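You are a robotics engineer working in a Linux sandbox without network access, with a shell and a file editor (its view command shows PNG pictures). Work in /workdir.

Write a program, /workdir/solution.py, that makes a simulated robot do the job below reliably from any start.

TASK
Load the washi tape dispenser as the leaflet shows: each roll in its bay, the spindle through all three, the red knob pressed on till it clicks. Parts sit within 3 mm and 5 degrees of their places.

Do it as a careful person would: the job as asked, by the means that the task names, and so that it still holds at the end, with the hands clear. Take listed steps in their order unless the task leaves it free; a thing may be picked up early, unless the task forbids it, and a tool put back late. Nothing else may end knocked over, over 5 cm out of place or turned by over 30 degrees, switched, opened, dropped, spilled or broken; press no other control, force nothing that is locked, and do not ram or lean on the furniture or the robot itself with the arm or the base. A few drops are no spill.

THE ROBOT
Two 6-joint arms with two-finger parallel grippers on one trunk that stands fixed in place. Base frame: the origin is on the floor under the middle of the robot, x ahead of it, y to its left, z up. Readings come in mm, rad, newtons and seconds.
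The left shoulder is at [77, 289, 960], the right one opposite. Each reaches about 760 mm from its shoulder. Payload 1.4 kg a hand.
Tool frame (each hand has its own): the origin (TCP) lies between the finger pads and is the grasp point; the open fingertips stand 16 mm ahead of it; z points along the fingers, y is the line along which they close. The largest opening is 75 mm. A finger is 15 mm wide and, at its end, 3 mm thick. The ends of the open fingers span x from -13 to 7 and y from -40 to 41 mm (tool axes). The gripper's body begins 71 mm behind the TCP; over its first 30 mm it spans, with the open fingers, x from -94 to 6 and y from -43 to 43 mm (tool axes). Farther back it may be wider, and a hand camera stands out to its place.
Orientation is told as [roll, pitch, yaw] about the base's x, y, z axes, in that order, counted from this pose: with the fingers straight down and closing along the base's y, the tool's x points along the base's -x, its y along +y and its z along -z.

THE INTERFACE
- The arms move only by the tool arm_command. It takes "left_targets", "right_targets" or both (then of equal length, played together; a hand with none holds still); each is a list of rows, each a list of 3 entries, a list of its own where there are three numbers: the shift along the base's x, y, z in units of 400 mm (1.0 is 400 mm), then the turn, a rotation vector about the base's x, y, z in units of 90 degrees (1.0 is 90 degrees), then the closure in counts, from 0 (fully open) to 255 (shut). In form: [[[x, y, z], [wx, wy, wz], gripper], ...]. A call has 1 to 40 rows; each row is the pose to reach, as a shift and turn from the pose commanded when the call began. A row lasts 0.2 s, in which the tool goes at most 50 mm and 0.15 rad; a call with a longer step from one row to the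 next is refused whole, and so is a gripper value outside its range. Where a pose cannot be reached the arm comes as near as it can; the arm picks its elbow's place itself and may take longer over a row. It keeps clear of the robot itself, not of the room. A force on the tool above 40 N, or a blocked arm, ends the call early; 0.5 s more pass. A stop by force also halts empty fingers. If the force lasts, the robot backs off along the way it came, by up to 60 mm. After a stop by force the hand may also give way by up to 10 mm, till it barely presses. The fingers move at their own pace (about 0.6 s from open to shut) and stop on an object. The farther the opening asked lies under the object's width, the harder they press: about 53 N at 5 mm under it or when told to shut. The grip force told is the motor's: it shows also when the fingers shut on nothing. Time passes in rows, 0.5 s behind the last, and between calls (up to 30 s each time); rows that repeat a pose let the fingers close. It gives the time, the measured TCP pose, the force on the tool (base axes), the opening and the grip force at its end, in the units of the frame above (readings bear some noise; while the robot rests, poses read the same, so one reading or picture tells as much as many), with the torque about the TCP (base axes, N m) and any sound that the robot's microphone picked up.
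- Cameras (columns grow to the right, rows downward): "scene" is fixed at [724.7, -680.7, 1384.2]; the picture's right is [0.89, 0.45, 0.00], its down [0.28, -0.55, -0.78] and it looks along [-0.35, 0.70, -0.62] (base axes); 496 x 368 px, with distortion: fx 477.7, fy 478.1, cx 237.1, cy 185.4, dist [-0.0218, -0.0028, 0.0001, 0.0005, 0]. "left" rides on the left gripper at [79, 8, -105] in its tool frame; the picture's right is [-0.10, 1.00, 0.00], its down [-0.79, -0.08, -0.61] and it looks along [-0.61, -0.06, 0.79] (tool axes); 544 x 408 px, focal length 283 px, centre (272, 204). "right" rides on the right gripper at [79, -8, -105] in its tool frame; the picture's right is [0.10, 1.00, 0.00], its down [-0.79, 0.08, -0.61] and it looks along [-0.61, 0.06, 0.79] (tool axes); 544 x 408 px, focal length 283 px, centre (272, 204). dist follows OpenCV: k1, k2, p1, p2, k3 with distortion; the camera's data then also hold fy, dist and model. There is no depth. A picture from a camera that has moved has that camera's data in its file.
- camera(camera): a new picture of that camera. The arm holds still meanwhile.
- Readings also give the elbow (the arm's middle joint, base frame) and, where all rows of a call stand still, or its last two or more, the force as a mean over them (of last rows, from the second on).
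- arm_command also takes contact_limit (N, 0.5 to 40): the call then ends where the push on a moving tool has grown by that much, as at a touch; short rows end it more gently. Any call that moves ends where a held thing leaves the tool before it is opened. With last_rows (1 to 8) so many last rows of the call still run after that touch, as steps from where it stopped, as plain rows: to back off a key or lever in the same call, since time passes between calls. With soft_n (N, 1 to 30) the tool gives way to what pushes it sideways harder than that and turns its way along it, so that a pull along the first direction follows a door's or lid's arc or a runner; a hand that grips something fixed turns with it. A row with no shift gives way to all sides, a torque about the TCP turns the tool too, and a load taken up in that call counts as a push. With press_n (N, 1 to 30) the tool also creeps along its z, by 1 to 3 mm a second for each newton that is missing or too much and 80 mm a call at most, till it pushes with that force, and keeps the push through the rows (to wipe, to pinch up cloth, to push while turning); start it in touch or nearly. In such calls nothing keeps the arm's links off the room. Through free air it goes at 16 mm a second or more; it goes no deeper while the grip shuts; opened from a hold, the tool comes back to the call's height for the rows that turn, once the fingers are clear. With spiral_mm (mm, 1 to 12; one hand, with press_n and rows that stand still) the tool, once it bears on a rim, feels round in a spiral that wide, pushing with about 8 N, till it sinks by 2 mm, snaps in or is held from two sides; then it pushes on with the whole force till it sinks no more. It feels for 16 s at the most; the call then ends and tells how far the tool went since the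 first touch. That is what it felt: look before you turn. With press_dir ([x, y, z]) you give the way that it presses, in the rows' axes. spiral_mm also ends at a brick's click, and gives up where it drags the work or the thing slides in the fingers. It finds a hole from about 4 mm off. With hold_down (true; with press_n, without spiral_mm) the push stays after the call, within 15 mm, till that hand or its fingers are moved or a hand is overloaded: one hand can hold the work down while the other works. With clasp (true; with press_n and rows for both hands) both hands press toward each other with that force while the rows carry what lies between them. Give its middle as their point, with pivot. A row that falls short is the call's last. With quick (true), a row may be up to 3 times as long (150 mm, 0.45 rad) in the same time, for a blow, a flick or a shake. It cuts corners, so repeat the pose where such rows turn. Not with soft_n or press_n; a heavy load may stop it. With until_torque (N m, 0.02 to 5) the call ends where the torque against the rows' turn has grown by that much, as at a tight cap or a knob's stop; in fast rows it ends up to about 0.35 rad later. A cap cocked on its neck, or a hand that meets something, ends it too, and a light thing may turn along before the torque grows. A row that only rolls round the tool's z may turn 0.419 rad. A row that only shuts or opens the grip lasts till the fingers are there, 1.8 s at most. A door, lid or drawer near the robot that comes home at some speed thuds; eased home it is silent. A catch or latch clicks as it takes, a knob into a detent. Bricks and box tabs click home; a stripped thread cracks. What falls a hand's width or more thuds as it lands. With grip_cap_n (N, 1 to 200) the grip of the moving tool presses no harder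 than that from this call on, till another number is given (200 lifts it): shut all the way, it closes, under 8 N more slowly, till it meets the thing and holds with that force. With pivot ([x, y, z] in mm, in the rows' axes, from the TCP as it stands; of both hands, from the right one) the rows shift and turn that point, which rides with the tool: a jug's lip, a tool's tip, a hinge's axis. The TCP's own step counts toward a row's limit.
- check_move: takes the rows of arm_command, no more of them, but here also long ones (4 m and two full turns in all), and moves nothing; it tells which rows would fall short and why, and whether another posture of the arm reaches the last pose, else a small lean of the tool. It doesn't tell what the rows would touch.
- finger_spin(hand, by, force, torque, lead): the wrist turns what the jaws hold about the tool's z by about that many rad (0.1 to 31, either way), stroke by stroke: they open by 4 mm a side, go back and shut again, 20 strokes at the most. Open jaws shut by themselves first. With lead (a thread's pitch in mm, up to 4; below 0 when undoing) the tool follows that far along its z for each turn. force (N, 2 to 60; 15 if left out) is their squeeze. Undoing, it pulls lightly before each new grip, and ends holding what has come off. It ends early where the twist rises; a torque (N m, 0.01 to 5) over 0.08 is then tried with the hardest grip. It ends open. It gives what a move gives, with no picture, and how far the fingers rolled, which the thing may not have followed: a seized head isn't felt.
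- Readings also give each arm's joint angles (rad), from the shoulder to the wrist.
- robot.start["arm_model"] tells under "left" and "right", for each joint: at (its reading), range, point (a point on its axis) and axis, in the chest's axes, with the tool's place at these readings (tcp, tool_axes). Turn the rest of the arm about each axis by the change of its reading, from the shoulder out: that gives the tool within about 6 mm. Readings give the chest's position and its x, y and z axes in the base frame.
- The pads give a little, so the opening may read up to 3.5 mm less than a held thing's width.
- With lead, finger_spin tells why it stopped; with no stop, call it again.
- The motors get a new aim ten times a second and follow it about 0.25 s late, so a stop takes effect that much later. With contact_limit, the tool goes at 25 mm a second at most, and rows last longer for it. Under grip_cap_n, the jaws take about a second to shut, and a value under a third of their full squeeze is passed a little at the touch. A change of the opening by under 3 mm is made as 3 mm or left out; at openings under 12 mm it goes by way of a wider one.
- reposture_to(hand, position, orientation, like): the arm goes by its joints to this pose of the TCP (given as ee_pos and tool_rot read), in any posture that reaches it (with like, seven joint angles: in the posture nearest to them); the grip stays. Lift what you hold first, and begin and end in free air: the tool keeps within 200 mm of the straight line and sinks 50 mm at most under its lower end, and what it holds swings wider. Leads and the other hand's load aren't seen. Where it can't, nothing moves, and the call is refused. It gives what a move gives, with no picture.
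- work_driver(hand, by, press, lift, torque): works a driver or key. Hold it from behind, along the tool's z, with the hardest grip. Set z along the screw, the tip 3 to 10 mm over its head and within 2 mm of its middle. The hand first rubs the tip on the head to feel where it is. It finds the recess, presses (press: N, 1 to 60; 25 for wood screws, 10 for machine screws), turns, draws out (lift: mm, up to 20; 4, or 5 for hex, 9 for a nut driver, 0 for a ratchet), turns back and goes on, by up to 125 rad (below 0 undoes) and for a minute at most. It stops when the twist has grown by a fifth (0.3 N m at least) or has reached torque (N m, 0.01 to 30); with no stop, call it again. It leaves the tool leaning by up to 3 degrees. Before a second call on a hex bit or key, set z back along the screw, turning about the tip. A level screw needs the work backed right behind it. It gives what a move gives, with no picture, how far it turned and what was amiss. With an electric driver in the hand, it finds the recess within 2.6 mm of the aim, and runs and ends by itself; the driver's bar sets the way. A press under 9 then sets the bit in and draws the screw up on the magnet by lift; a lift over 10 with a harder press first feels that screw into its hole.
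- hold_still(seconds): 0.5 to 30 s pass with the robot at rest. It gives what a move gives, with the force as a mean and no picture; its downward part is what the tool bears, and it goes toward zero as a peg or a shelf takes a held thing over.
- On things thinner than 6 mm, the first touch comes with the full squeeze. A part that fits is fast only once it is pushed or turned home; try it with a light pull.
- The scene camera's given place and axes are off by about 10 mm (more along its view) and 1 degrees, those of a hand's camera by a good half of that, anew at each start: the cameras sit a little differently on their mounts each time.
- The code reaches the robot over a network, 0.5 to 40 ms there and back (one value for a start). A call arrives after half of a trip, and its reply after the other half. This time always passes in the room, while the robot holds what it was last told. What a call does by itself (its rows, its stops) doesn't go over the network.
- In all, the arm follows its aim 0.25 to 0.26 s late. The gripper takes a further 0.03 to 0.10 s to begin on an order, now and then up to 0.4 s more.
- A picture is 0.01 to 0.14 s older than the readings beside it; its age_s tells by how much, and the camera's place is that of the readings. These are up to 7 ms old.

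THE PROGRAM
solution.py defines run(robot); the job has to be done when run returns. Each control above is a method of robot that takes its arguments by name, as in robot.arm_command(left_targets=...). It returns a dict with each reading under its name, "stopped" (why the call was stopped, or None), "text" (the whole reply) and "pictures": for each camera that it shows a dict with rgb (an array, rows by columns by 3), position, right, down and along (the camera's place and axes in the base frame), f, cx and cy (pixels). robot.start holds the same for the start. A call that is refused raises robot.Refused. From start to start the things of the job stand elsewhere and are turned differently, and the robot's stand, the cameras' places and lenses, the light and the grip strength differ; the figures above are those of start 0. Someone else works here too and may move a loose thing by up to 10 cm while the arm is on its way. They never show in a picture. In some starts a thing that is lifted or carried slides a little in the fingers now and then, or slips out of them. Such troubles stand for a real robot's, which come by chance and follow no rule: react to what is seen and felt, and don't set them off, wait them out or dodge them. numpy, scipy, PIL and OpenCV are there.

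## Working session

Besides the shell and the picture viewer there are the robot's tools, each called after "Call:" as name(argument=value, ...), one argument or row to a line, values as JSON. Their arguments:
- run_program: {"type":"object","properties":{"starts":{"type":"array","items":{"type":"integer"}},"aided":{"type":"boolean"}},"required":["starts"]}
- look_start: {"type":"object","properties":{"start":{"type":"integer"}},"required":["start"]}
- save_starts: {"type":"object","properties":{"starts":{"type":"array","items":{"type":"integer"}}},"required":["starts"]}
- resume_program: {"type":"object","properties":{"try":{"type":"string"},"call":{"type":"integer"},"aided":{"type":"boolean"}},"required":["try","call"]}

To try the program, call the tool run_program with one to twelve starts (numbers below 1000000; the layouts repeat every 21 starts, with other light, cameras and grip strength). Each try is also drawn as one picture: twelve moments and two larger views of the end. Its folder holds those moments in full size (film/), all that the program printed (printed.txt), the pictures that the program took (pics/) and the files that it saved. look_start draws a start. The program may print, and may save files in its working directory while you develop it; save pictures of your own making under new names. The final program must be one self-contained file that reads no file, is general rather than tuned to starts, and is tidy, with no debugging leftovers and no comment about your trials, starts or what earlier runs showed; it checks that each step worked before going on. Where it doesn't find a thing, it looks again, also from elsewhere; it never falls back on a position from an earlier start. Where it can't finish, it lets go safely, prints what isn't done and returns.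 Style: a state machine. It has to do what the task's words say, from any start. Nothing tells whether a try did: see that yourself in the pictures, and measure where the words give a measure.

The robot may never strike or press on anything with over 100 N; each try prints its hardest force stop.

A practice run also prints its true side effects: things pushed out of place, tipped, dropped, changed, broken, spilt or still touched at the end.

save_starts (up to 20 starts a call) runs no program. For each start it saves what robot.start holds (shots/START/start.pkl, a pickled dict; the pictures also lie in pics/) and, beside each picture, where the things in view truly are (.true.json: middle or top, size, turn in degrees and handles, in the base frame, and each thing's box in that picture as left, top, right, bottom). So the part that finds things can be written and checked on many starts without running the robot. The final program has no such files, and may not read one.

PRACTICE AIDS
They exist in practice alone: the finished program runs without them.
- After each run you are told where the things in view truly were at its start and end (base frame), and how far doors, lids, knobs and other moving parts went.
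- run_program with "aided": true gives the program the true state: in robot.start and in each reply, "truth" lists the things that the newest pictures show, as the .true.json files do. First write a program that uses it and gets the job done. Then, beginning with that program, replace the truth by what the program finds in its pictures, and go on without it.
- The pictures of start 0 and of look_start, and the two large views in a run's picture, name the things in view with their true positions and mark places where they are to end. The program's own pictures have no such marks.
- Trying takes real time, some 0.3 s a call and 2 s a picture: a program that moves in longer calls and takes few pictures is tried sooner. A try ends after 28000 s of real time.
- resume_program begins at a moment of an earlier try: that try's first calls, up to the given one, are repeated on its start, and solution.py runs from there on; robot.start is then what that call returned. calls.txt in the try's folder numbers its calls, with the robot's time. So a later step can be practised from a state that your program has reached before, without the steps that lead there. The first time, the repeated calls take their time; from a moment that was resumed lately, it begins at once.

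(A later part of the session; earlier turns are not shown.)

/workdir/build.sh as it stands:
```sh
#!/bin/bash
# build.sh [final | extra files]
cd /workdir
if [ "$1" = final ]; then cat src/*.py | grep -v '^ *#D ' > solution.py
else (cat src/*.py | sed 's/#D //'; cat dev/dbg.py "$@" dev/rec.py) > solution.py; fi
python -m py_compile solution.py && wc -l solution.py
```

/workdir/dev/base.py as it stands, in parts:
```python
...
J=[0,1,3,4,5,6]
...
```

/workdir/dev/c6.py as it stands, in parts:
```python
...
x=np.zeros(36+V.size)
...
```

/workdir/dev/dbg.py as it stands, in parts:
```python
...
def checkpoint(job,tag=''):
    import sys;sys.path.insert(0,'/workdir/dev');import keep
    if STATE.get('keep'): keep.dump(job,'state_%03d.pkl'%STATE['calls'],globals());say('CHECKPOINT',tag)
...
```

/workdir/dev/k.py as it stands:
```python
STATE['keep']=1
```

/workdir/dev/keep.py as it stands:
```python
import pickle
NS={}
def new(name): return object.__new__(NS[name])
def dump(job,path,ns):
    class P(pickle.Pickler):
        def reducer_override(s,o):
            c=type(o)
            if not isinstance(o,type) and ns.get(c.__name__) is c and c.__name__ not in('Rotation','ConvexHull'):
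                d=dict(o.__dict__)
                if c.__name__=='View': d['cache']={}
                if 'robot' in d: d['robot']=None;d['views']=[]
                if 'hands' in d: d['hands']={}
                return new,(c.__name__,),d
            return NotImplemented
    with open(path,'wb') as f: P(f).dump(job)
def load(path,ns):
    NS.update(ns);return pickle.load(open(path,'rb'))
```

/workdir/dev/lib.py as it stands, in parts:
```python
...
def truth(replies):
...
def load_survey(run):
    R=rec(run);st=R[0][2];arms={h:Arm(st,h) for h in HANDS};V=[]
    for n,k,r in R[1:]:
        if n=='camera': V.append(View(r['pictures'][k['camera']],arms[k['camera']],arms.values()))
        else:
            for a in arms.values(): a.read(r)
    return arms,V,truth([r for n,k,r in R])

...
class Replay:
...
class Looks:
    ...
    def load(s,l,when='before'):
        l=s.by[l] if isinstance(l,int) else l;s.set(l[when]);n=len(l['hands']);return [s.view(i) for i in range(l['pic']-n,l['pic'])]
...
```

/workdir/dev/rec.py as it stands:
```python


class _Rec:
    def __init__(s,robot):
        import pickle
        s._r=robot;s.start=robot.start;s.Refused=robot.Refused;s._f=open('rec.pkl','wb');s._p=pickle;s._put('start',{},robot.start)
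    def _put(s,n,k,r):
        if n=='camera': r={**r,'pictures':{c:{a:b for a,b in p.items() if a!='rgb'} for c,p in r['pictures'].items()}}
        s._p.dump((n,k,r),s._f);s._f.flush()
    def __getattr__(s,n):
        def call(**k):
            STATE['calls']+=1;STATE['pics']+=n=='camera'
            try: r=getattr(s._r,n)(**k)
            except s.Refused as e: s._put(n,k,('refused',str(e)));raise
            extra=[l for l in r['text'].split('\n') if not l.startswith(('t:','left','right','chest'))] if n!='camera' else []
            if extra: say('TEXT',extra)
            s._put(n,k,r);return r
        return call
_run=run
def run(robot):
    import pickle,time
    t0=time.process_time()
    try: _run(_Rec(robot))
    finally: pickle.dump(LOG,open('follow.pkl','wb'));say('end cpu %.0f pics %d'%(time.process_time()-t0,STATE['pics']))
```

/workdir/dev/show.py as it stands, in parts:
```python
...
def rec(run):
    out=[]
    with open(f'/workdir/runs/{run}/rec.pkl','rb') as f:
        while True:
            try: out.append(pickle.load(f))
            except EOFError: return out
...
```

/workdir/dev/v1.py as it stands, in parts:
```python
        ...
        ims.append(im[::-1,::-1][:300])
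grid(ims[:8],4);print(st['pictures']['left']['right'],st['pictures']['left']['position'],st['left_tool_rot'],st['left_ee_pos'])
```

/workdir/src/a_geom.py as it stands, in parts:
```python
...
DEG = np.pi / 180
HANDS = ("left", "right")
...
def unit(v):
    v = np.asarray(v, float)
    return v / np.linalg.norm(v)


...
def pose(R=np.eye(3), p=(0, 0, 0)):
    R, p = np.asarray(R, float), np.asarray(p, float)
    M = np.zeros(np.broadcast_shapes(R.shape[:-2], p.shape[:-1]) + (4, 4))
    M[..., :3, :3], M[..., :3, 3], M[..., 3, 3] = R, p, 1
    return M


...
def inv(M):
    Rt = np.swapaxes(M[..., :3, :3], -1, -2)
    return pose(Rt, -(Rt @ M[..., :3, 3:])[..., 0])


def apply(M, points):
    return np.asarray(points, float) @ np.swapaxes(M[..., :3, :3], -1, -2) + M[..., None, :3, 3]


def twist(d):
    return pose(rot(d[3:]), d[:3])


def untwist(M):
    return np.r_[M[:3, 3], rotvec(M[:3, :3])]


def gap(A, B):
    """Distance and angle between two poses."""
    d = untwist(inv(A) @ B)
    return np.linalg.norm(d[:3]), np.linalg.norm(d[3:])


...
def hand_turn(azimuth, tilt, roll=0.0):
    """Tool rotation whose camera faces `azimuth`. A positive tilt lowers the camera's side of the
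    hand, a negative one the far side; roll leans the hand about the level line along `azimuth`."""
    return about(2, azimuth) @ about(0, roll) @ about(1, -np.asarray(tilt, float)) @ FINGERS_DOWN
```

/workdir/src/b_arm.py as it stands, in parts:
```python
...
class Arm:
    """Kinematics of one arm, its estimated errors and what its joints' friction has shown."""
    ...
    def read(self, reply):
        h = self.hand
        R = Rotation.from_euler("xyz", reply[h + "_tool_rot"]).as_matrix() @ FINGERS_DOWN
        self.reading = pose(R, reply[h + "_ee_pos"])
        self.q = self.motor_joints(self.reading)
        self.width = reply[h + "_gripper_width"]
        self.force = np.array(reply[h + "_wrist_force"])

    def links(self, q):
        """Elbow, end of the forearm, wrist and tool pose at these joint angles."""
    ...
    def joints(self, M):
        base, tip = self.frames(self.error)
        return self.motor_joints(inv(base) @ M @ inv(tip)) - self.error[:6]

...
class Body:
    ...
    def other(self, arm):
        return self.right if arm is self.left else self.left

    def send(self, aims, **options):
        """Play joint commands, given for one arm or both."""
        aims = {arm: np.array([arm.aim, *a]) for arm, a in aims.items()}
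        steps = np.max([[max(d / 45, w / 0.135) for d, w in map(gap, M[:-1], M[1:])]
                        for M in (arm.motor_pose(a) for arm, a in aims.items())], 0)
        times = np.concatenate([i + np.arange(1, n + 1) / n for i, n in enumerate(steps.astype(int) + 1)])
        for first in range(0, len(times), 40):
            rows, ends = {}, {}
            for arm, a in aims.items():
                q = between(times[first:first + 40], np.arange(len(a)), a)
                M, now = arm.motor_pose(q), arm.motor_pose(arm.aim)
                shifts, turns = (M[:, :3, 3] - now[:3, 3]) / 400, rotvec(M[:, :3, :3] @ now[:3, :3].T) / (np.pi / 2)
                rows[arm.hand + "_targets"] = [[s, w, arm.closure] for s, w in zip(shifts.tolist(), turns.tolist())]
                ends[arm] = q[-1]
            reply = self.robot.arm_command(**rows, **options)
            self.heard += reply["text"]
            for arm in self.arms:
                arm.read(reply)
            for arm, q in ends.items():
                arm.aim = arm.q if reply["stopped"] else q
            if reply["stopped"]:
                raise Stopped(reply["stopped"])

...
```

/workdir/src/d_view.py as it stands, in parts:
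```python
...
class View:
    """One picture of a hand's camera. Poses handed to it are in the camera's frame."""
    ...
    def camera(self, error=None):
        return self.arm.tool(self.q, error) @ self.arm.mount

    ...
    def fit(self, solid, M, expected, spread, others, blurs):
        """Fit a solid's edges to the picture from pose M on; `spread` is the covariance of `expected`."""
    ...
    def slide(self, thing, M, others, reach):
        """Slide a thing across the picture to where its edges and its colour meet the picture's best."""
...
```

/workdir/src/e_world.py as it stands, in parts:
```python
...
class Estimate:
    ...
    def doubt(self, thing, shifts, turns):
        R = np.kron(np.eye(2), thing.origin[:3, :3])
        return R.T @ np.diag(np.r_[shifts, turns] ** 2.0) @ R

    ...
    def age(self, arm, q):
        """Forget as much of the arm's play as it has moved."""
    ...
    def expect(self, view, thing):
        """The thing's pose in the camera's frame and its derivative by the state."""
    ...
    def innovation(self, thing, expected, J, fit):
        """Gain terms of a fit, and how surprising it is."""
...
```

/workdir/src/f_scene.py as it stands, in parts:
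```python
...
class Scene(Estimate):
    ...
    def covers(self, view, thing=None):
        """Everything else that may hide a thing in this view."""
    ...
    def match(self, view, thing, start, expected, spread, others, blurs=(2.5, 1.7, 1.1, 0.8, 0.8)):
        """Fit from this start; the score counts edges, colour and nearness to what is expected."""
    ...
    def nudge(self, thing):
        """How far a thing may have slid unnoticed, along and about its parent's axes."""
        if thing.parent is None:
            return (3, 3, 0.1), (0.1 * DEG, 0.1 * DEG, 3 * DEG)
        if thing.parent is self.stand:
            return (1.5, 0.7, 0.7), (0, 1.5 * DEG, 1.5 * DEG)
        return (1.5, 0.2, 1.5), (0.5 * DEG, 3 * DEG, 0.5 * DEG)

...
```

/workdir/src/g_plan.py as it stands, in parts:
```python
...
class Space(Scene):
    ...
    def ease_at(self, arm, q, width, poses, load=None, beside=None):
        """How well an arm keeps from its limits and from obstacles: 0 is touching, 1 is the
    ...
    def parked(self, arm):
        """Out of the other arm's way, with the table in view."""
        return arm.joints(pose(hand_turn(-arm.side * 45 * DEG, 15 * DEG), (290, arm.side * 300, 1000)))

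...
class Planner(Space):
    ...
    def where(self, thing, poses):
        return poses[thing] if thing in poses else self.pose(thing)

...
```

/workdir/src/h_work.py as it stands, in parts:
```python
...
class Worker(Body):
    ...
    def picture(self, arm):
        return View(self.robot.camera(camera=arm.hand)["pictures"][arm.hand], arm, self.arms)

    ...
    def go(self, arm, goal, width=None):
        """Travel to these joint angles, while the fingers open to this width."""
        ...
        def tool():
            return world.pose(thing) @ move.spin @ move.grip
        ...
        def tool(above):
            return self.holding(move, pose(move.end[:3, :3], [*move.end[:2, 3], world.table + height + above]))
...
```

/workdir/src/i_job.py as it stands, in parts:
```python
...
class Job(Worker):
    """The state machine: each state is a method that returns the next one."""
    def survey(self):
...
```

View /workdir/v/a.png

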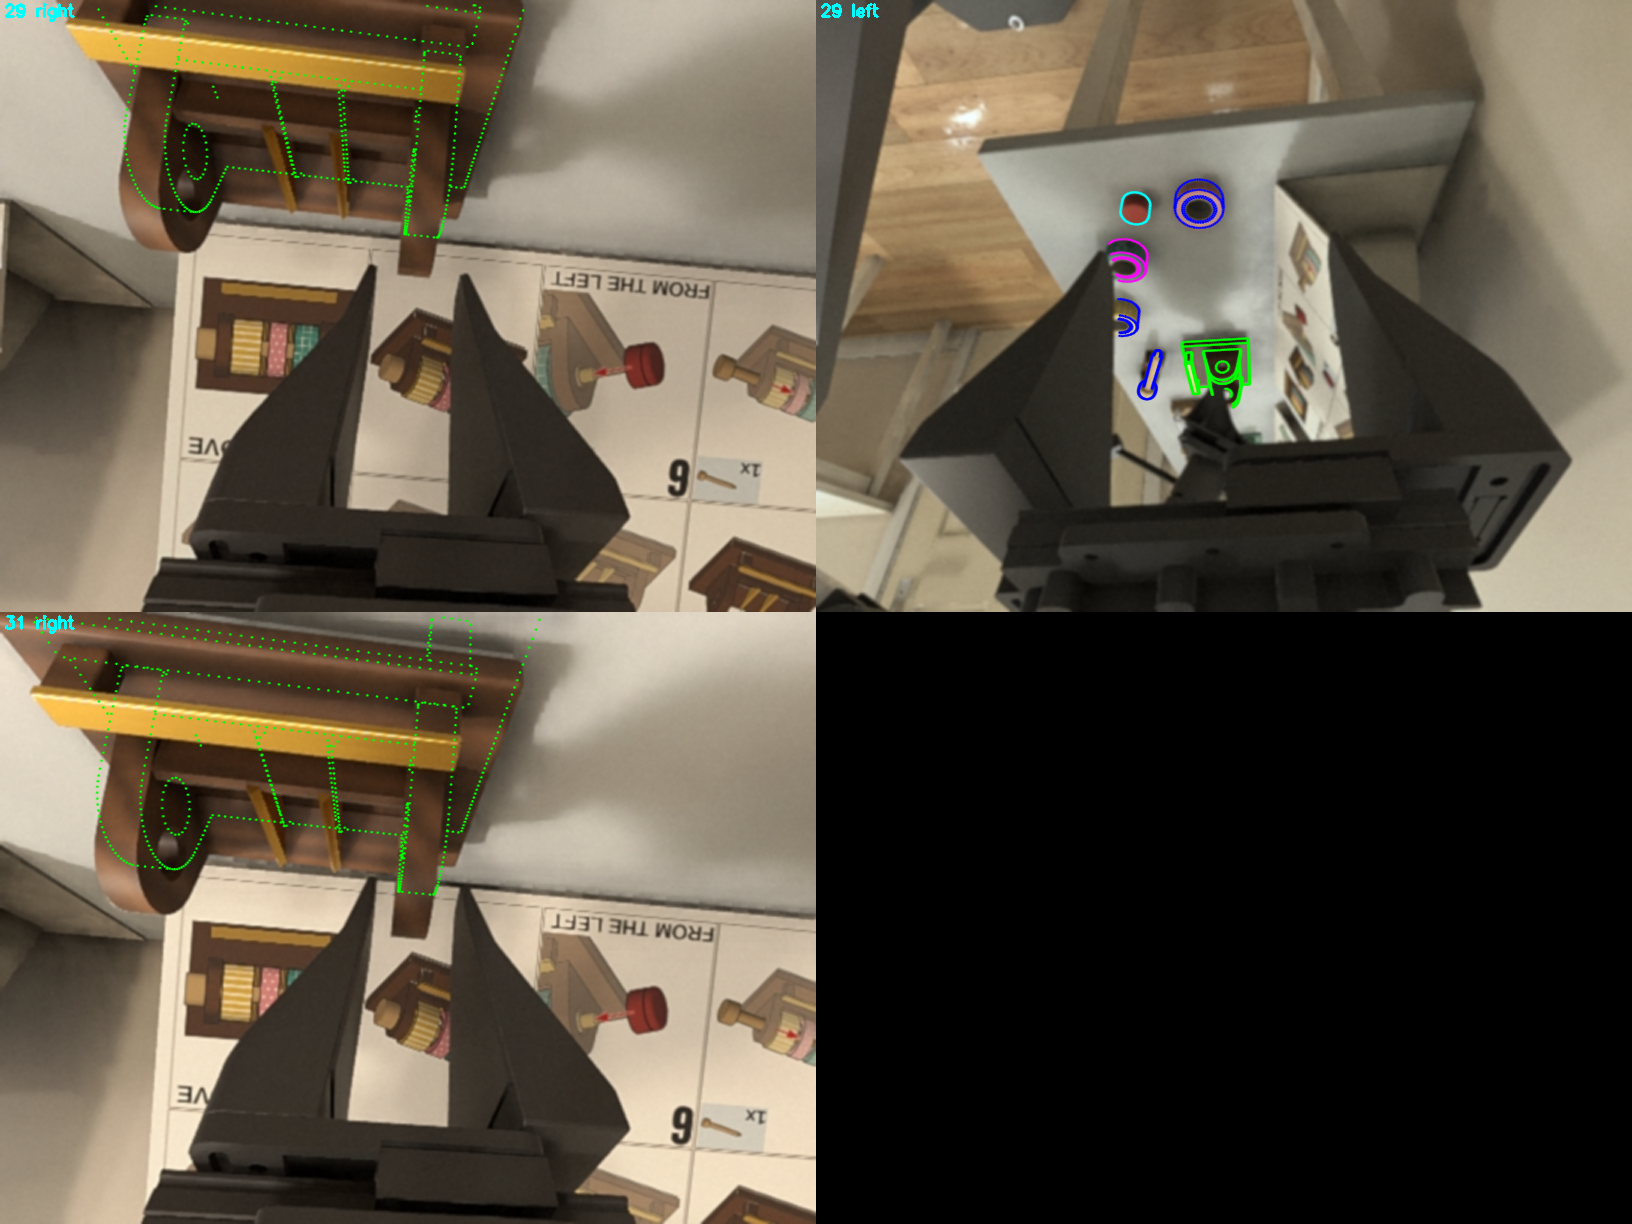

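```bash
cd /workdir/dev; export OMP_NUM_THREADS=1 OPENBLAS_NUM_THREADS=1; cat > /tmp/a.py <<'E'
from lib import *
import keep
job=keep.load('/workdir/runs/010_start18/state_025.pkl',globals())
P=Replay('010_start18');R=P.R;w=job.world
for a in job.arms: a.read(R[27][2]);w.age(a,a.q)
idx=[i for i,x in enumerate(R) if x[0]=='camera'];i=idx.index(28)
v=View({**R[28][2]['pictures']['right'],'rgb':np.array(P.Image.open(P.files[i]).convert('RGB'))},job.right,job.arms)
t=w.stand;ex,J=w.expect(v,t);S=J@w.P@J.T;print('sd',np.sqrt(np.diag(S))*[1,1,1,57,57,57])
oth=w.covers(v,t);sp=S+w.doubt(t,*w.nudge(t))
print('reach',2.5*np.sqrt(np.trace(sp[:3,:3])/2)*v.f[0]/np.linalg.norm(ex[:3,3]))
for reach in(20,40,60):
    M=v.slide(t,ex,oth,reach)[1];s,fit=w.match(v,t,M,ex,sp*9,oth);print(reach,s,untwist(inv(ex)@fit[0])*[1,1,1,57,57,57],w.innovation(t,ex,J,fit)[2])
for a in job.arms: print(a.error*np.r_[[57]*6,1,1,1,57,57,57,1,1,1,57,57,57],untwist(inv(a.given_mount)@a.mount)*[1,1,1,57,57,57])
print(np.sqrt(np.diag(w.P))[18:36]*np.r_[[57]*6,1,1,1,57,57,57,1,1,1,57,57,57]);print(job.right.q*57)
E
cp /tmp/a.py a1.py; python a1.py; cat ba0.py | head -40; cat c6.py | head -5
```

```text
sd [2.5 2.5 2.3 0.4 0.4 0.4]
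reach 15.746668597820275
20 0.25552691948702316 [-0.3  3.9  4.8 -0.3  1.7  1.8] 37.40407668466545
40 0.25552691948702316 [-0.3  3.9  4.8 -0.3  1.7  1.8] 37.40407668466545
60 0.25552691948702316 [-0.3  3.9  4.8 -0.3  1.7  1.8] 37.40407668466545
[-0.4 -1.   0.8  2.8 -0.  -0.2  1.9 -0.8  0.  -0.1 -0.3 -0.1 -0.  -0.  -0.  -0.  -0.   0. ] [ 2.1  9.4 -2.4  0.3  0.3 -0.1]
[ 1.5 -1.3 -0.2  0.5  2.2  5.5 -1.2  0.1  0.1 -0.3 -0.8  0.1  0.  -0.  -0.   0.   0.  -0. ] [-2.9 -4.6  3.  -0.1 -0.2 -0.9]
[0.5 0.7 0.9 0.8 0.4 0.2 2.8 2.8 2.8 0.4 0.5 0.6 0.7 0.7 0.7 0.3 0.3 0.3]
[ 23.1  63.2  45.   43.9  77.7 -21.6]
from base import *
from show import *
from scipy.optimize import least_squares
np.set_printoptions(precision=2,suppress=True,linewidth=150)
L=log('004')
P0=dict(zb=10,xo=52,xi=40,y0=10,w=26,z0=44,zs=20,cx=50,cy0=-45,cy1=-35,cz=28,d1=-12,d2=8,dw=22,dz=30)
def pts(p):
    g=lambda k:p[k]
    return dict(cfl=[-g('cx'),g('cy0'),g('cz')],cbl=[-g('cx'),g('cy1'),g('cz')],cbr=[g('cx'),g('cy1'),g('cz')],cfr=[g('cx'),g('cy0'),g('cz')],
     bfr=[65.5,-48.5,10],bbr=[65.5,48.5,10],bfl=[-65.5,-48.5,10],bbl=[-65.5,48.5,10],
     rof=[g('xo'),g('y0')-g('w'),10],rif=[g('xi'),g('y0')-g('w'),10],lif=[-g('xi'),g('y0')-g('w'),10],lof=[-g('xo'),g('y0')-g('w'),10],lob=[-g('xo'),g('y0')+g('w'),10],los=[-g('xo'),g('y0')+g('w'),g('zs')],
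     hl=[-g('xo'),g('y0'),g('z0')],hr=[g('xi'),g('y0'),g('z0')],
     d1b=[g('d1'),g('y0')+g('dw'),g('dz')],d1f=[g('d1'),g('y0')-g('dw'),g('dz')],d2b=[g('d2'),g('y0')+g('dw'),g('dz')],d2f=[g('d2'),g('y0')-g('dw'),g('dz')])
O={7:((100,208,0,0),dict(cfl=(68,535),cbl=(85,466),cbr=(688,435),cfr=(697,497),bfr=(775,550),bbr=(680,113),bfl=(25,575),rof=(663,376),rif=(603,379),lif=(212,402),d1b=(355,138),d1f=(328,335),d2b=(451,133),d2f=(446,330))),
2:((185,180,0,600),dict(lof=(343,1160),lif=(393,1107),lob=(118,943),hl=(225,912),rif=(620,881),rof=(643,858),hr=(535,712),bbl=(15,950),bfr=(808,905),d2b=(352,772),d2f=(540,880),d1f=(475,942),cbl=(468,1177),cbr=(755,831),cfr=(803,855))),
1:((240,168,810,600),dict(lob=(1013,1024),lof=(1311,1061),los=(1010,975),hl=(1195,918),bbl=(943,1090),bfl=(1510,1155),bbr=(960,738),cbl=(1437,1003),cfl=(1493,1005),cbr=(1267,735),cfr=(1300,738)))}
S=T(Rz(-52*D),[481,-105,740])
def camT(p): return T(np.array([p['right'],p['down'],p['along']]).T,p['position'])
def res(x):
    p=dict(zip(P0,x));Q=pts(p);r=[]
    for j,(i,((x0,y0,ox,oy),ob)) in enumerate(O.items()):
        pic=L[i][2]['pictures'][L[i][1]];d=x[len(P0)+6*j:][:6]
        M=inv(camT(pic))@S@T(rv(d[3:]),d[:3])
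        for k,(X,Y) in ob.items():
            c=M[:3,:3]@Q[k]+M[:3,3]
            r+=[272+pic['f']*c[0]/c[2]-(544-x0-(X-ox)/3),204+pic['f']*c[1]/c[2]-(408-y0-(Y-oy)/3)]
    return np.array(r)
s=least_squares(res,np.r_[list(P0.values()),np.zeros(18)],loss='soft_l1')
print({k:round(v,1) for k,v in zip(P0,s.x.tolist())},s.fun.std());x=s.x[len(P0):].reshape(-1,6);x[:,3:]/=D;print(x)
print([L[i][2]['pictures'][L[i][1]]['f'] for i in O])
from models import *
from show import *
from scipy.optimize import least_squares
from scipy.sparse import lil_matrix
np.set_printoptions(precision=1,suppress=True,linewidth=190)
```

```bash
cd /workdir; cat > dev/cal.py <<'E'
def run(robot):
    job=Job(robot);job.survey();w=job.world;checkpoint(job);rng=np.random.default_rng(1)
    for arm in job.arms:
        job.go(job.other(arm),w.parked(job.other(arm)))
        S=w.pose(w.stand);c=apply(S,[[0,0,30]])[0]
        turns=np.array([hand_turn(*np.array([az,t,r])*DEG) for az in range(-120,121,20) for t in range(-30,61,15) for r in(-40,0,40)])
        tools=np.concatenate([pose(turns,c-turns[...,2]*far+rng.normal(0,25,(len(turns),3))) for far in(110,150,220)])
        q=arm.joints(tools);ok=(w.ease_at(arm,q,75,{},None,[job.other(arm).q])>1.9)&(tools[:,2,3]>w.table+115);q=q[ok]
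        pick=[0]
        while len(pick)<18: pick.append(cdist(q*[2,2,1.5,1,1,.7],q[pick]*[2,2,1.5,1,1,.7]).min(1).argmax())
        q=list(q[pick])
        while q:
            i=np.argmin([np.abs(x-arm.q).max() for x in q]);job.go(arm,q.pop(i));job.picture(arm)
E
./build.sh dev/k.py dev/cal.py
```

```text
1761 solution.py
```

Call:
run_program(
  starts=[18,9,4,12],
  aided=true,
)

```text
start 18: the program ran to its end; ended at 139 s after 83 calls; force stops 0; side effects: none; picture: runs/011_start18/film.png
truly, at the start (base frame, mm): dispenser stand middle [554.0, -10.0, 772.0], turned -44.0 degrees; teal washi roll middle [384.0, 41.0, 750.0], turned -157.0 degrees; pink washi roll middle [403.0, 155.0, 748.0], turned -46.0 degrees; yellow washi roll middle [431.0, -56.0, 753.0], turned 168.0 degrees; spindle middle [535.0, -142.0, 764.0], turned -66.0 degrees; red end knob middle [356.0, 112.0, 749.0], turned -22.0 degrees; spindle rest middle [538.0, -148.0, 752.0], turned -66.0 degrees; dispenser leaflet middle [652.0, 129.0, 880.0], turned -45.0 degrees
truly, at the end (base frame, mm): dispenser stand middle [494.0, 66.0, 772.0], turned -44.0 degrees; teal washi roll middle [384.0, 41.0, 750.0], turned -157.0 degrees; pink washi roll middle [403.0, 155.0, 748.0], turned -46.0 degrees; yellow washi roll middle [431.0, -56.0, 753.0], turned 168.0 degrees; spindle middle [535.0, -142.0, 764.0], turned -66.0 degrees; red end knob middle [356.0, 112.0, 749.0], turned -22.0 degrees; spindle rest middle [538.0, -148.0, 752.0], turned -66.0 degrees; dispenser leaflet middle [652.0, 129.0, 880.0], turned -45.0 degrees; plain fluted roller middle [738.0, -238.0, 767.0], turned 87.0 degrees; roller rest middle [716.0, -260.0, 754.0], turned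 -45.0 degrees; red-wheeled roller middle [701.0, -291.0, 767.0], turned 105.0 degrees

start 9: the program ran to its end; ended at 130 s after 83 calls; force stops 0; side effects: none; picture: runs/011_start9/film.png
truly, at the start (base frame, mm): dispenser stand middle [547.0, -28.0, 772.0], turned -91.0 degrees; teal washi roll middle [436.0, -11.0, 750.0], turned 14.0 degrees; pink washi roll middle [503.0, 162.0, 748.0], turned -18.0 degrees; yellow washi roll middle [416.0, 134.0, 753.0], turned 61.0 degrees; spindle middle [487.0, -186.0, 764.0], turned -103.0 degrees; red end knob middle [504.0, 241.0, 749.0], turned -169.0 degrees; spindle rest middle [486.0, -192.0, 752.0], turned -103.0 degrees; red-wheeled roller middle [440.0, -351.0, 767.0], turned 60.0 degrees; roller rest middle [472.0, -340.0, 754.0], turned -90.0 degrees; plain fluted roller middle [504.0, -340.0, 767.0], turned 42.0 degrees; dispenser leaflet middle [708.0, -37.0, 880.0], turned -90.0 degrees
truly, at the end (base frame, mm): dispenser stand middle [547.0, -28.0, 772.0], turned -91.0 degrees; teal washi roll middle [436.0, -11.0, 750.0], turned 14.0 degrees; pink washi roll middle [503.0, 162.0, 748.0], turned -18.0 degrees; yellow washi roll middle [416.0, 134.0, 753.0], turned 61.0 degrees; spindle middle [487.0, -186.0, 764.0], turned -103.0 degrees; red end knob middle [504.0, 241.0, 749.0], turned -169.0 degrees; spindle rest middle [486.0, -192.0, 752.0], turned -103.0 degrees; dispenser leaflet middle [708.0, -37.0, 880.0], turned -90.0 degrees; plain fluted roller middle [504.0, -340.0, 767.0], turned 42.0 degrees; roller rest middle [472.0, -340.0, 754.0], turned -90.0 degrees; red-wheeled roller middle [440.0, -351.0, 767.0], turned 60.0 degrees

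start 4: the program ran to its end; ended at 135 s after 83 calls; force stops 0; side effects: none; picture: runs/011_start4/film.png
truly, at the start (base frame, mm): dispenser stand middle [557.0, -25.0, 772.0], turned -58.0 degrees; teal washi roll middle [346.0, 5.0, 750.0], turned 155.0 degrees; pink washi roll middle [302.0, 69.0, 748.0], turned 50.0 degrees; yellow washi roll middle [466.0, 107.0, 753.0], turned -58.0 degrees; spindle middle [532.0, -171.0, 764.0], turned -49.0 degrees; red end knob middle [452.0, -65.0, 749.0], turned -117.0 degrees; spindle rest middle [536.0, -176.0, 752.0], turned -49.0 degrees; dispenser leaflet middle [659.0, 119.0, 880.0], turned -45.0 degrees; red-wheeled roller middle [701.0, -291.0, 767.0], turned 105.0 degrees; roller rest middle [716.0, -260.0, 754.0], turned -45.0 degrees; plain fluted roller middle [738.0, -238.0, 767.0], turned 87.0 degrees
truly, at the end (base frame, mm): dispenser stand middle [557.0, -25.0, 772.0], turned -58.0 degrees; teal washi roll middle [346.0, 5.0, 750.0], turned 155.0 degrees; yellow washi roll middle [466.0, 107.0, 753.0], turned -58.0 degrees; spindle middle [532.0, -171.0, 764.0], turned -49.0 degrees; red end knob middle [452.0, -65.0, 749.0], turned -117.0 degrees; spindle rest middle [536.0, -176.0, 752.0], turned -49.0 degrees; red-wheeled roller middle [701.0, -291.0, 767.0], turned 105.0 degrees; roller rest middle [716.0, -260.0, 754.0], turned -45.0 degrees; plain fluted roller middle [738.0, -238.0, 767.0], turned 87.0 degrees; dispenser leaflet middle [659.0, 119.0, 880.0], turned -45.0 degrees

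start 12: the program ran to its end; ended at 134 s after 83 calls; force stops 0; side effects: none; picture: runs/011_start12/film.png
truly, at the start (base frame, mm): dispenser stand middle [551.0, -64.0, 772.0], turned -41.0 degrees; teal washi roll middle [432.0, 33.0, 750.0], turned -152.0 degrees; pink washi roll middle [348.0, 3.0, 748.0], turned -148.0 degrees; yellow washi roll middle [417.0, -94.0, 753.0], turned -63.0 degrees; spindle middle [519.0, -220.0, 764.0], turned -59.0 degrees; red end knob middle [695.0, -166.0, 749.0], turned -80.0 degrees; spindle rest middle [522.0, -225.0, 752.0], turned -59.0 degrees; dispenser leaflet middle [652.0, 58.0, 880.0], turned -45.0 degrees
truly, at the end (base frame, mm): dispenser stand middle [551.0, -64.0, 772.0], turned -41.0 degrees; teal washi roll middle [432.0, 33.0, 750.0], turned -152.0 degrees; pink washi roll middle [348.0, 3.0, 748.0], turned -148.0 degrees; yellow washi roll middle [417.0, -94.0, 753.0], turned -63.0 degrees; spindle middle [519.0, -220.0, 764.0], turned -59.0 degrees; red end knob middle [695.0, -166.0, 749.0], turned -80.0 degrees; dispenser leaflet middle [652.0, 58.0, 880.0], turned -45.0 degrees; spindle rest middle [522.0, -225.0, 752.0], turned -59.0 degrees; plain fluted roller middle [738.0, -308.0, 767.0], turned 87.0 degrees; roller rest middle [716.0, -331.0, 754.0], turned -45.0 degrees
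```

```bash
cd /workdir/dev; export OMP_NUM_THREADS=1 OPENBLAS_NUM_THREADS=1; cat > cal1.py <<'E'
from lib import *
import keep
for run in sys.argv[1:]:
    job=keep.load(f'/workdir/runs/{run}/state_009.pkl',globals());w=job.world;P=Replay(run);k=0;out=[];S=None;lastq={};way={}
    for i,(n,kk,r) in enumerate(P.R):
        t=truth([r]).get('stand')
        if t is not None and (S is None or gap(S,t)[0]>3): print(run,'stand',i,t[:3,3],r.get('left_ee_pos'),r.get('right_ee_pos'));S=t
        if n=='arm_command':
            for a in job.arms:
                q0=a.q;a.read(r);way[a.hand]=np.where(np.abs(a.q-q0)>.003,np.sign(a.q-q0),way.get(a.hand,np.zeros(6)))
        if n!='camera': continue
        h=kk['camera'];arm=job.arms[HANDS.index(h)]
        v=View({**r['pictures'][h],'rgb':np.array(P.Image.open(P.files[k]).convert('RGB'))},arm,job.arms);k+=1
        ex=inv(v.camera())@S;oth=w.covers(v,w.stand)[:2];sp=np.diag(np.r_[20,20,20,.06,.06,.06]**2);res=[]
        for d in(-24,-16,-8,0,8,16,24):
            M=pose(p=unit(ex[:3,3])*d)@ex;res.append(v.slide(w.stand,M,oth,55))
        res.sort(key=lambda x:-x[0]);s,fit=max((w.match(v,w.stand,M,M,sp,oth,(4,3,2,1.3,.8,.8,.8)) for _,M in res[:4]),key=lambda x:x[0])
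        if fit is None: continue
        out.append(dict(hand=h,q=v.q,S=S,M=fit[0],H=fit[1],score=s,way=way[h].copy(),call=i))
    pickle.dump((out,[a.mount for a in job.arms]),open(f'cal_{run}.pkl','wb'));print(np.array([o['score'] for o in out])*10)
E
python cal1.py 011_start18 011_start9 > o1 & python cal1.py 011_start4 011_start12 > o2; wait; cat o1 o2
```

```text
011_start18 stand 0 [554. -10. 740.] [302.5, 138.9, 966.9] [297.4, -149.8, 1021.3]
011_start18 stand 17 [494.  66. 740.] [425.4, 62.6, 858.5] [298.0, -302.8, 995.8]
[6.9 7.1 6.9 6.9 6.5 7.9 6.1 6.4 5.9 5.1 5.9 6.3 3.5 5.7 4.9 6.2 7.2 5.9 6.6 5.7 5.5 7.2 5.9 6.1 6.7 5.9 6.2 6.3 6.7 7.1 6.5 6.6 5.2 2.7 7.7 6.5 6.4 7.6 6.5 6.7 6.1 6.2]
011_start9 stand 0 [547. -28. 740.] [318.8, 96.8, 966.2] [310.2, -122.2, 966.2]
[7.  7.4 7.1 7.2 7.  6.6 6.8 6.9 6.7 6.8 7.1 6.5 6.7 7.1 7.  7.  6.6 7.  7.4 6.9 7.1 7.1 7.2 7.  7.4 6.8 6.6 7.  6.7 7.  6.9 7.1 6.7 6.9 7.  6.7 7.3 7.  7.3 7.3 7.1 7.7]
011_start4 stand 0 [557. -25. 740.] [313.5, 119.6, 965.9] [348.5, -184.4, 966.0]
[8.  7.5 7.7 7.6 7.4 7.3 7.1 6.9 6.9 7.2 6.9 7.5 7.2 7.2 7.3 7.6 6.9 6.2 7.8 6.6 7.6 7.3 7.2 7.3 7.  7.3 7.1 7.3 7.2 7.3 7.3 7.3 7.7 7.4 6.9 7.5 7.3 7.1 7.3 7.7 7.  6.8]
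011_start12 stand 0 [551. -64. 740.] [261.4, 82.9, 987.0] [308.2, -245.1, 1032.4]
[8.7 7.7 8.6 7.4 8.5 8.5 7.6 7.7 7.8 7.8 7.6 6.5 7.  7.9 7.7 7.4 7.2 6.9 7.7 7.3 7.6 7.9 8.3 7.6 6.7 7.5 7.3 7.8 7.5 7.4 6.4 7.2 7.4 7.4 7.4 7.5 7.8 7.3 7.  7.9 7.7 7. ]
```

```bash
cd /workdir/dev; export OMP_NUM_THREADS=1 OPENBLAS_NUM_THREADS=1; cat > cal2.py <<'E'
from lib import *
from scipy.optimize import least_squares
np.set_printoptions(precision=2)
def grav(arm,q):
    def U(q):
        e,end,wr,M=arm.links(q);hand=apply(M,[[-40,0,-95]])[0]
        return 9.81e-3*(1.47*(e[2]+arm.base[2])/2+.98*(e[2]+end[2])/2+.47*(end[2]+wr[2])/2+.4*wr[2]+.9*hand[2])
    return np.array([(U(q+1e-4*np.eye(6)[j])-U(q))/1e-4 for j in range(6)])
TERMS=dict(mount=6,sag=6,back=6,ecc=12,gain=6,link=6,sgn=6)
def fit(arm,obs,terms,show=False):
    n=12+sum(TERMS[t] for t in terms);G=[grav(arm,o['q']) for o in obs];up,fo,ne,sh,be,of=arm.upper,arm.fore,arm.neck,arm.shoulder,arm.bend,arm.offset.copy()
    sd=np.r_[[.03]*6,[4]*3,[.015]*3,*[x for t in terms for x in dict(mount=[3]*3+[.02]*3,sag=[.02]*6,back=[.01]*6,ecc=[.03]*12,gain=[.03]*6,link=[4]*6,sgn=[.01]*6)[t]]]
    def res(x,raw=False):
        p={};k=12
        for t in terms: p[t]=x[k:k+TERMS[t]];k+=TERMS[t]
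        l=p.get('link',np.zeros(6));arm.upper,arm.fore,arm.neck,arm.shoulder=up+l[0],fo+l[1],ne+l[2],sh+l[3];out=[]
        for o,g in zip(obs,G):
            q=o['q'];d=x[:6].copy()
            if 'sag' in p: d-=p['sag']*g
            if 'sgn' in p: d-=p['sgn']*np.tanh(g/.2)
            if 'back' in p: d-=p['back']*o['way']
            if 'ecc' in p: d+=p['ecc'][:6]*np.sin(q)+p['ecc'][6:]*np.cos(q)
            if 'gain' in p: d+=p['gain']*(q-[.3,.8,1.2,.8,1.57,0])
            C=arm.tool(q,np.r_[d,x[6:12],np.zeros(6)])@arm.mount@twist(p.get('mount',np.zeros(6)))
            e=untwist(inv(o['M'])@inv(C)@o['S']);cov=np.linalg.inv(o['H']+np.eye(6)*1e-3)+np.diag([.3]*3+[.002]*3)**2
            out.append(e if raw else np.linalg.solve(np.linalg.cholesky(cov),e))
        return np.array(out) if raw else np.r_[np.ravel(out),x/sd]
    s=least_squares(res,np.zeros(n),loss='soft_l1',x_scale=sd);e=res(s.x,True);arm.upper,arm.fore,arm.neck,arm.shoulder=up,fo,ne,sh
    txt='%5.0f(%.1f,%.2f)'%(s.cost,np.sqrt((e[:,:3]**2).sum(1).mean()),57*np.sqrt((e[:,3:]**2).sum(1).mean()))
    return txt,s.x,e
if __name__=='__main__':
  sets=eval(sys.argv[1]);print(sets)
  for run in['011_start18','011_start9','011_start4','011_start12']:
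    out,mounts=pickle.load(open(f'cal_{run}.pkl','rb'));st=rec(run)[0][2]
    for h,m in zip(HANDS,mounts):
        arm=Arm(st,h);arm.mount=m;obs=[o for o in out if o['hand']==h and o['score']>.55];R=[fit(arm,obs,t) for t in sets]
        print(run,h[0],*[r[0] for r in R],flush=True)
        if len(sys.argv)>2:
            x=R[-1][1];print('    ',x[:6]*57,x[6:9],x[9:12]*57,'|',*[(t,x[12+sum(TERMS[u] for u in sets[-1][:i]):][:TERMS[t]]*(np.r_[1,1,1,57,57,57] if t=='mount' else 1 if t=='link' else 1e3)) for i,t in enumerate(sets[-1])])
E
python cal2.py "[[],['mount'],['mount','back'],['mount','sgn'],['mount','sag']]" 1 > o1 & python cal2.py "[['mount','ecc'],['mount','gain'],['mount','link'],['mount','sag','back']]" 1 > o2; wait; cat o1 o2 | sed 's/array//g'
```

```text
[[], ['mount'], ['mount', 'back'], ['mount', 'sgn'], ['mount', 'sag']]
011_start18 l   134(3.4,0.96)   102(3.2,0.88)    97(3.2,0.89)    95(3.3,0.88)    96(2.9,0.93)
     [-0.26  0.24  0.09  2.04  0.01 -0.12] [10.99 -1.14  5.17] [-0.17 -0.85 -0.58] | ('mount', ([-0.73,  0.75, -0.21, -0.11, -0.02,  0.34])) ('sag', ([ 0.  ,  0.66,  0.46,  5.45,  6.92, -0.72]))
011_start18 r    97(2.3,0.61)    57(2.1,0.60)    46(1.9,0.59)    48(2.0,0.59)    44(1.7,0.55)
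     [ 0.81  0.04  0.25 -2.25  2.89  4.9 ] [-6.29 -0.61  7.24] [-0.02 -0.81 -0.44] | ('mount', ([ 1.13,  1.57,  0.28,  0.05, -0.19,  0.34])) ('sag', ([-0.  ,  0.7 ,  0.21,  4.62, 15.59, 11.77]))
011_start9 l   117(2.1,0.45)    90(1.6,0.46)    50(1.2,0.41)    85(1.5,0.45)    76(1.5,0.39)
     [ 0.71 -0.23  0.25 -0.85  2.22 -2.76] [ 1.33 -3.33  4.36] [ 0.2  -0.65  0.5 ] | ('mount', ([ 0.57, -0.52, -1.62, -0.07, -0.24,  0.4 ])) ('sag', ([0.  , 0.89, 0.01, 5.02, 4.43, 5.11]))
011_start9 r    88(1.6,0.36)    76(1.3,0.35)    62(1.2,0.36)    64(1.0,0.30)    60(1.1,0.28)
     [ 0.14  0.41 -0.05  3.76  0.9   0.4 ] [16.76  2.14  4.9 ] [ 0.22 -0.71  0.35] | ('mount', ([-0.16, -0.07,  0.46,  0.1 , -0.07,  0.23])) ('sag', ([-0.  ,  0.62,  0.19,  8.18, 14.55, -0.69]))
011_start4 l   116(2.5,0.39)    61(1.6,0.26)    55(1.5,0.25)    52(1.5,0.23)    42(1.2,0.21)
     [-0.42 -0.55  0.16  1.54 -0.61 -2.94] [ 7.46 -2.35 -0.51] [ 0.62 -0.48 -0.03] | ('mount', ([ 0.58, -1.01, -0.86, -0.2 , -0.05,  0.67])) ('sag', ([ 0.  ,  0.93,  0.27,  6.65,  9.75, -8.65]))
011_start4 r   105(1.9,0.53)    75(1.3,0.43)    58(1.1,0.45)    56(1.0,0.40)    59(1.1,0.33)
     [-0.06 -0.07 -0.04  0.04 -0.37 -0.87] [ 1.27 -0.16  3.38] [-0.09 -0.42  0.37] | ('mount', ([-0.83,  0.64, -0.37,  0.15,  0.26,  0.08])) ('sag', ([ 0.  ,  0.67,  0.4 ,  4.76, 15.22,  3.12]))
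011_start12 l    88(1.9,0.30)    61(1.6,0.30)    50(1.4,0.29)    59(1.6,0.29)    53(1.4,0.26)
     [-0.66 -0.78  0.68 -2.34 -2.17 -0.61] [-7.02  2.92  0.04] [ 0.47 -0.24  0.16] | ('mount', ([-0.25,  1.2 , -2.25, -0.09, -0.12,  0.35])) ('sag', ([  0.  ,   0.89,  -0.19,   1.46,   3.64, -17.05]))
011_start12 r    84(1.6,0.41)    60(1.3,0.39)    50(1.1,0.39)    55(1.2,0.36)    47(0.9,0.32)
     [ 0.47  0.22  0.45 -0.83  1.2  -0.85] [2.19 1.77 7.79] [-0.11 -1.02  0.02] | ('mount', ([-0.82,  1.  , -1.17, -0.04,  0.11, -0.05])) ('sag', ([-0.  ,  0.88, -0.12,  5.04, 10.45,  7.86]))
[['mount', 'ecc'], ['mount', 'gain'], ['mount', 'link'], ['mount', 'sag', 'back']]
011_start18 l    89(2.7,0.87)    99(2.9,0.91)    95(2.7,0.92)    92(3.0,0.90)
     [-0.29  0.29 -0.04  2.08  0.02 -0.12] [10.52 -1.09  3.94] [-0.08 -0.76 -0.58] | ('mount', ([-0.68,  1.18, -0.75, -0.11, -0.05,  0.3 ])) ('sag', ([ 0.  ,  0.56,  0.61,  4.37, -0.11, -4.69])) ('back', ([ 0.73, -0.47, -0.69, -0.25,  1.16,  1.31]))
011_start18 r    46(1.9,0.55)    50(2.3,0.56)    54(2.1,0.59)    33(1.6,0.55)
     [ 0.78  0.08 -0.04 -2.18  2.87  4.91] [-6.68 -0.75  5.81] [-0.11 -0.75 -0.4 ] | ('mount', ([ 0.99,  1.91, -0.29,  0.02, -0.19,  0.39])) ('sag', ([ 0.  ,  0.64,  0.67,  3.9 , 11.5 , 12.11])) ('back', ([ 1.38,  0.4 ,  0.26, -0.02,  1.4 , -0.37]))
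011_start9 l    65(1.5,0.35)    79(1.7,0.36)    85(1.6,0.44)    40(1.1,0.35)
     [ 0.72  0.14 -0.06 -0.7   2.25 -2.62] [ 1.33 -2.97  4.71] [ 0.26 -0.83  0.4 ] | ('mount', ([ 0.72, -0.23, -1.84, -0.07, -0.25,  0.31])) ('sag', ([ 0.  ,  0.65,  0.2 ,  3.83,  7.08, -3.23])) ('back', ([ 2.02,  0.14, -0.1 ,  0.34,  0.39,  1.09]))
011_start9 r    62(1.1,0.33)    70(1.2,0.30)    71(1.2,0.34)    49(1.0,0.27)
     [ 0.11  0.46 -0.15  3.84  0.87  0.41] [16.12  1.94  3.79] [ 0.11 -0.66  0.4 ] | ('mount', ([-0.33,  0.11,  0.14,  0.11, -0.08,  0.29])) ('sag', ([-0.  ,  0.55,  0.05,  7.48, 12.47,  3.14])) ('back', ([ 1.03,  0.07, -0.08, -0.01,  0.04, -0.61]))
011_start4 l    39(1.1,0.20)    56(1.6,0.21)    53(1.2,0.26)    35(1.1,0.21)
     [-0.44 -0.58  0.07  1.6  -0.62 -2.91] [ 7.43 -2.18 -1.13] [ 0.71 -0.48 -0.06] | ('mount', ([ 0.62, -0.9 , -1.03, -0.21, -0.07,  0.62])) ('sag', ([ -0.  ,   0.93,   0.44,   6.17,  12.24, -11.24])) ('back', ([ 0.29, -0.01, -0.41,  0.07, -0.73,  0.09]))
011_start4 r    63(1.2,0.37)    65(1.4,0.38)    69(1.4,0.42)    42(0.9,0.34)
     [-0.06 -0.17 -0.    0.13 -0.38 -0.85] [2.12 0.2  2.79] [-0.09 -0.54  0.42] | ('mount', ([-0.97,  1.46, -0.98,  0.21,  0.24,  0.12])) ('sag', ([ 0.  ,  0.81,  0.31,  4.56, 16.71, 11.13])) ('back', ([ 1.3 ,  0.22,  0.14,  0.01, -0.09, -1.08]))
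011_start12 l    48(1.3,0.28)    55(1.5,0.26)    56(1.3,0.27)    41(1.3,0.26)
     [-0.62 -0.79  0.7  -2.33 -2.09 -0.64] [-6.6   2.69  0.12] [ 0.46 -0.28  0.18] | ('mount', ([-0.12,  1.49, -2.31, -0.12, -0.13,  0.29])) ('sag', ([-0.  ,  0.88, -0.05,  1.42, 11.87, -6.99])) ('back', ([ 1.02, -0.1 , -0.1 , -0.44, -0.56, -1.02]))
011_start12 r    47(1.0,0.34)    54(1.2,0.33)    53(1.0,0.38)    38(0.8,0.34)
     [ 0.49  0.33  0.18 -0.8   1.2  -0.78] [1.65 1.26 7.34] [-0.15 -0.99  0.08] | ('mount', ([-0.74,  1.02, -1.14, -0.05,  0.08, -0.07])) ('sag', ([0.  , 0.78, 0.24, 5.56, 8.7 , 5.21])) ('back', ([ 1.08,  0.31,  0.36, -0.23,  0.72, -0.21]))
```

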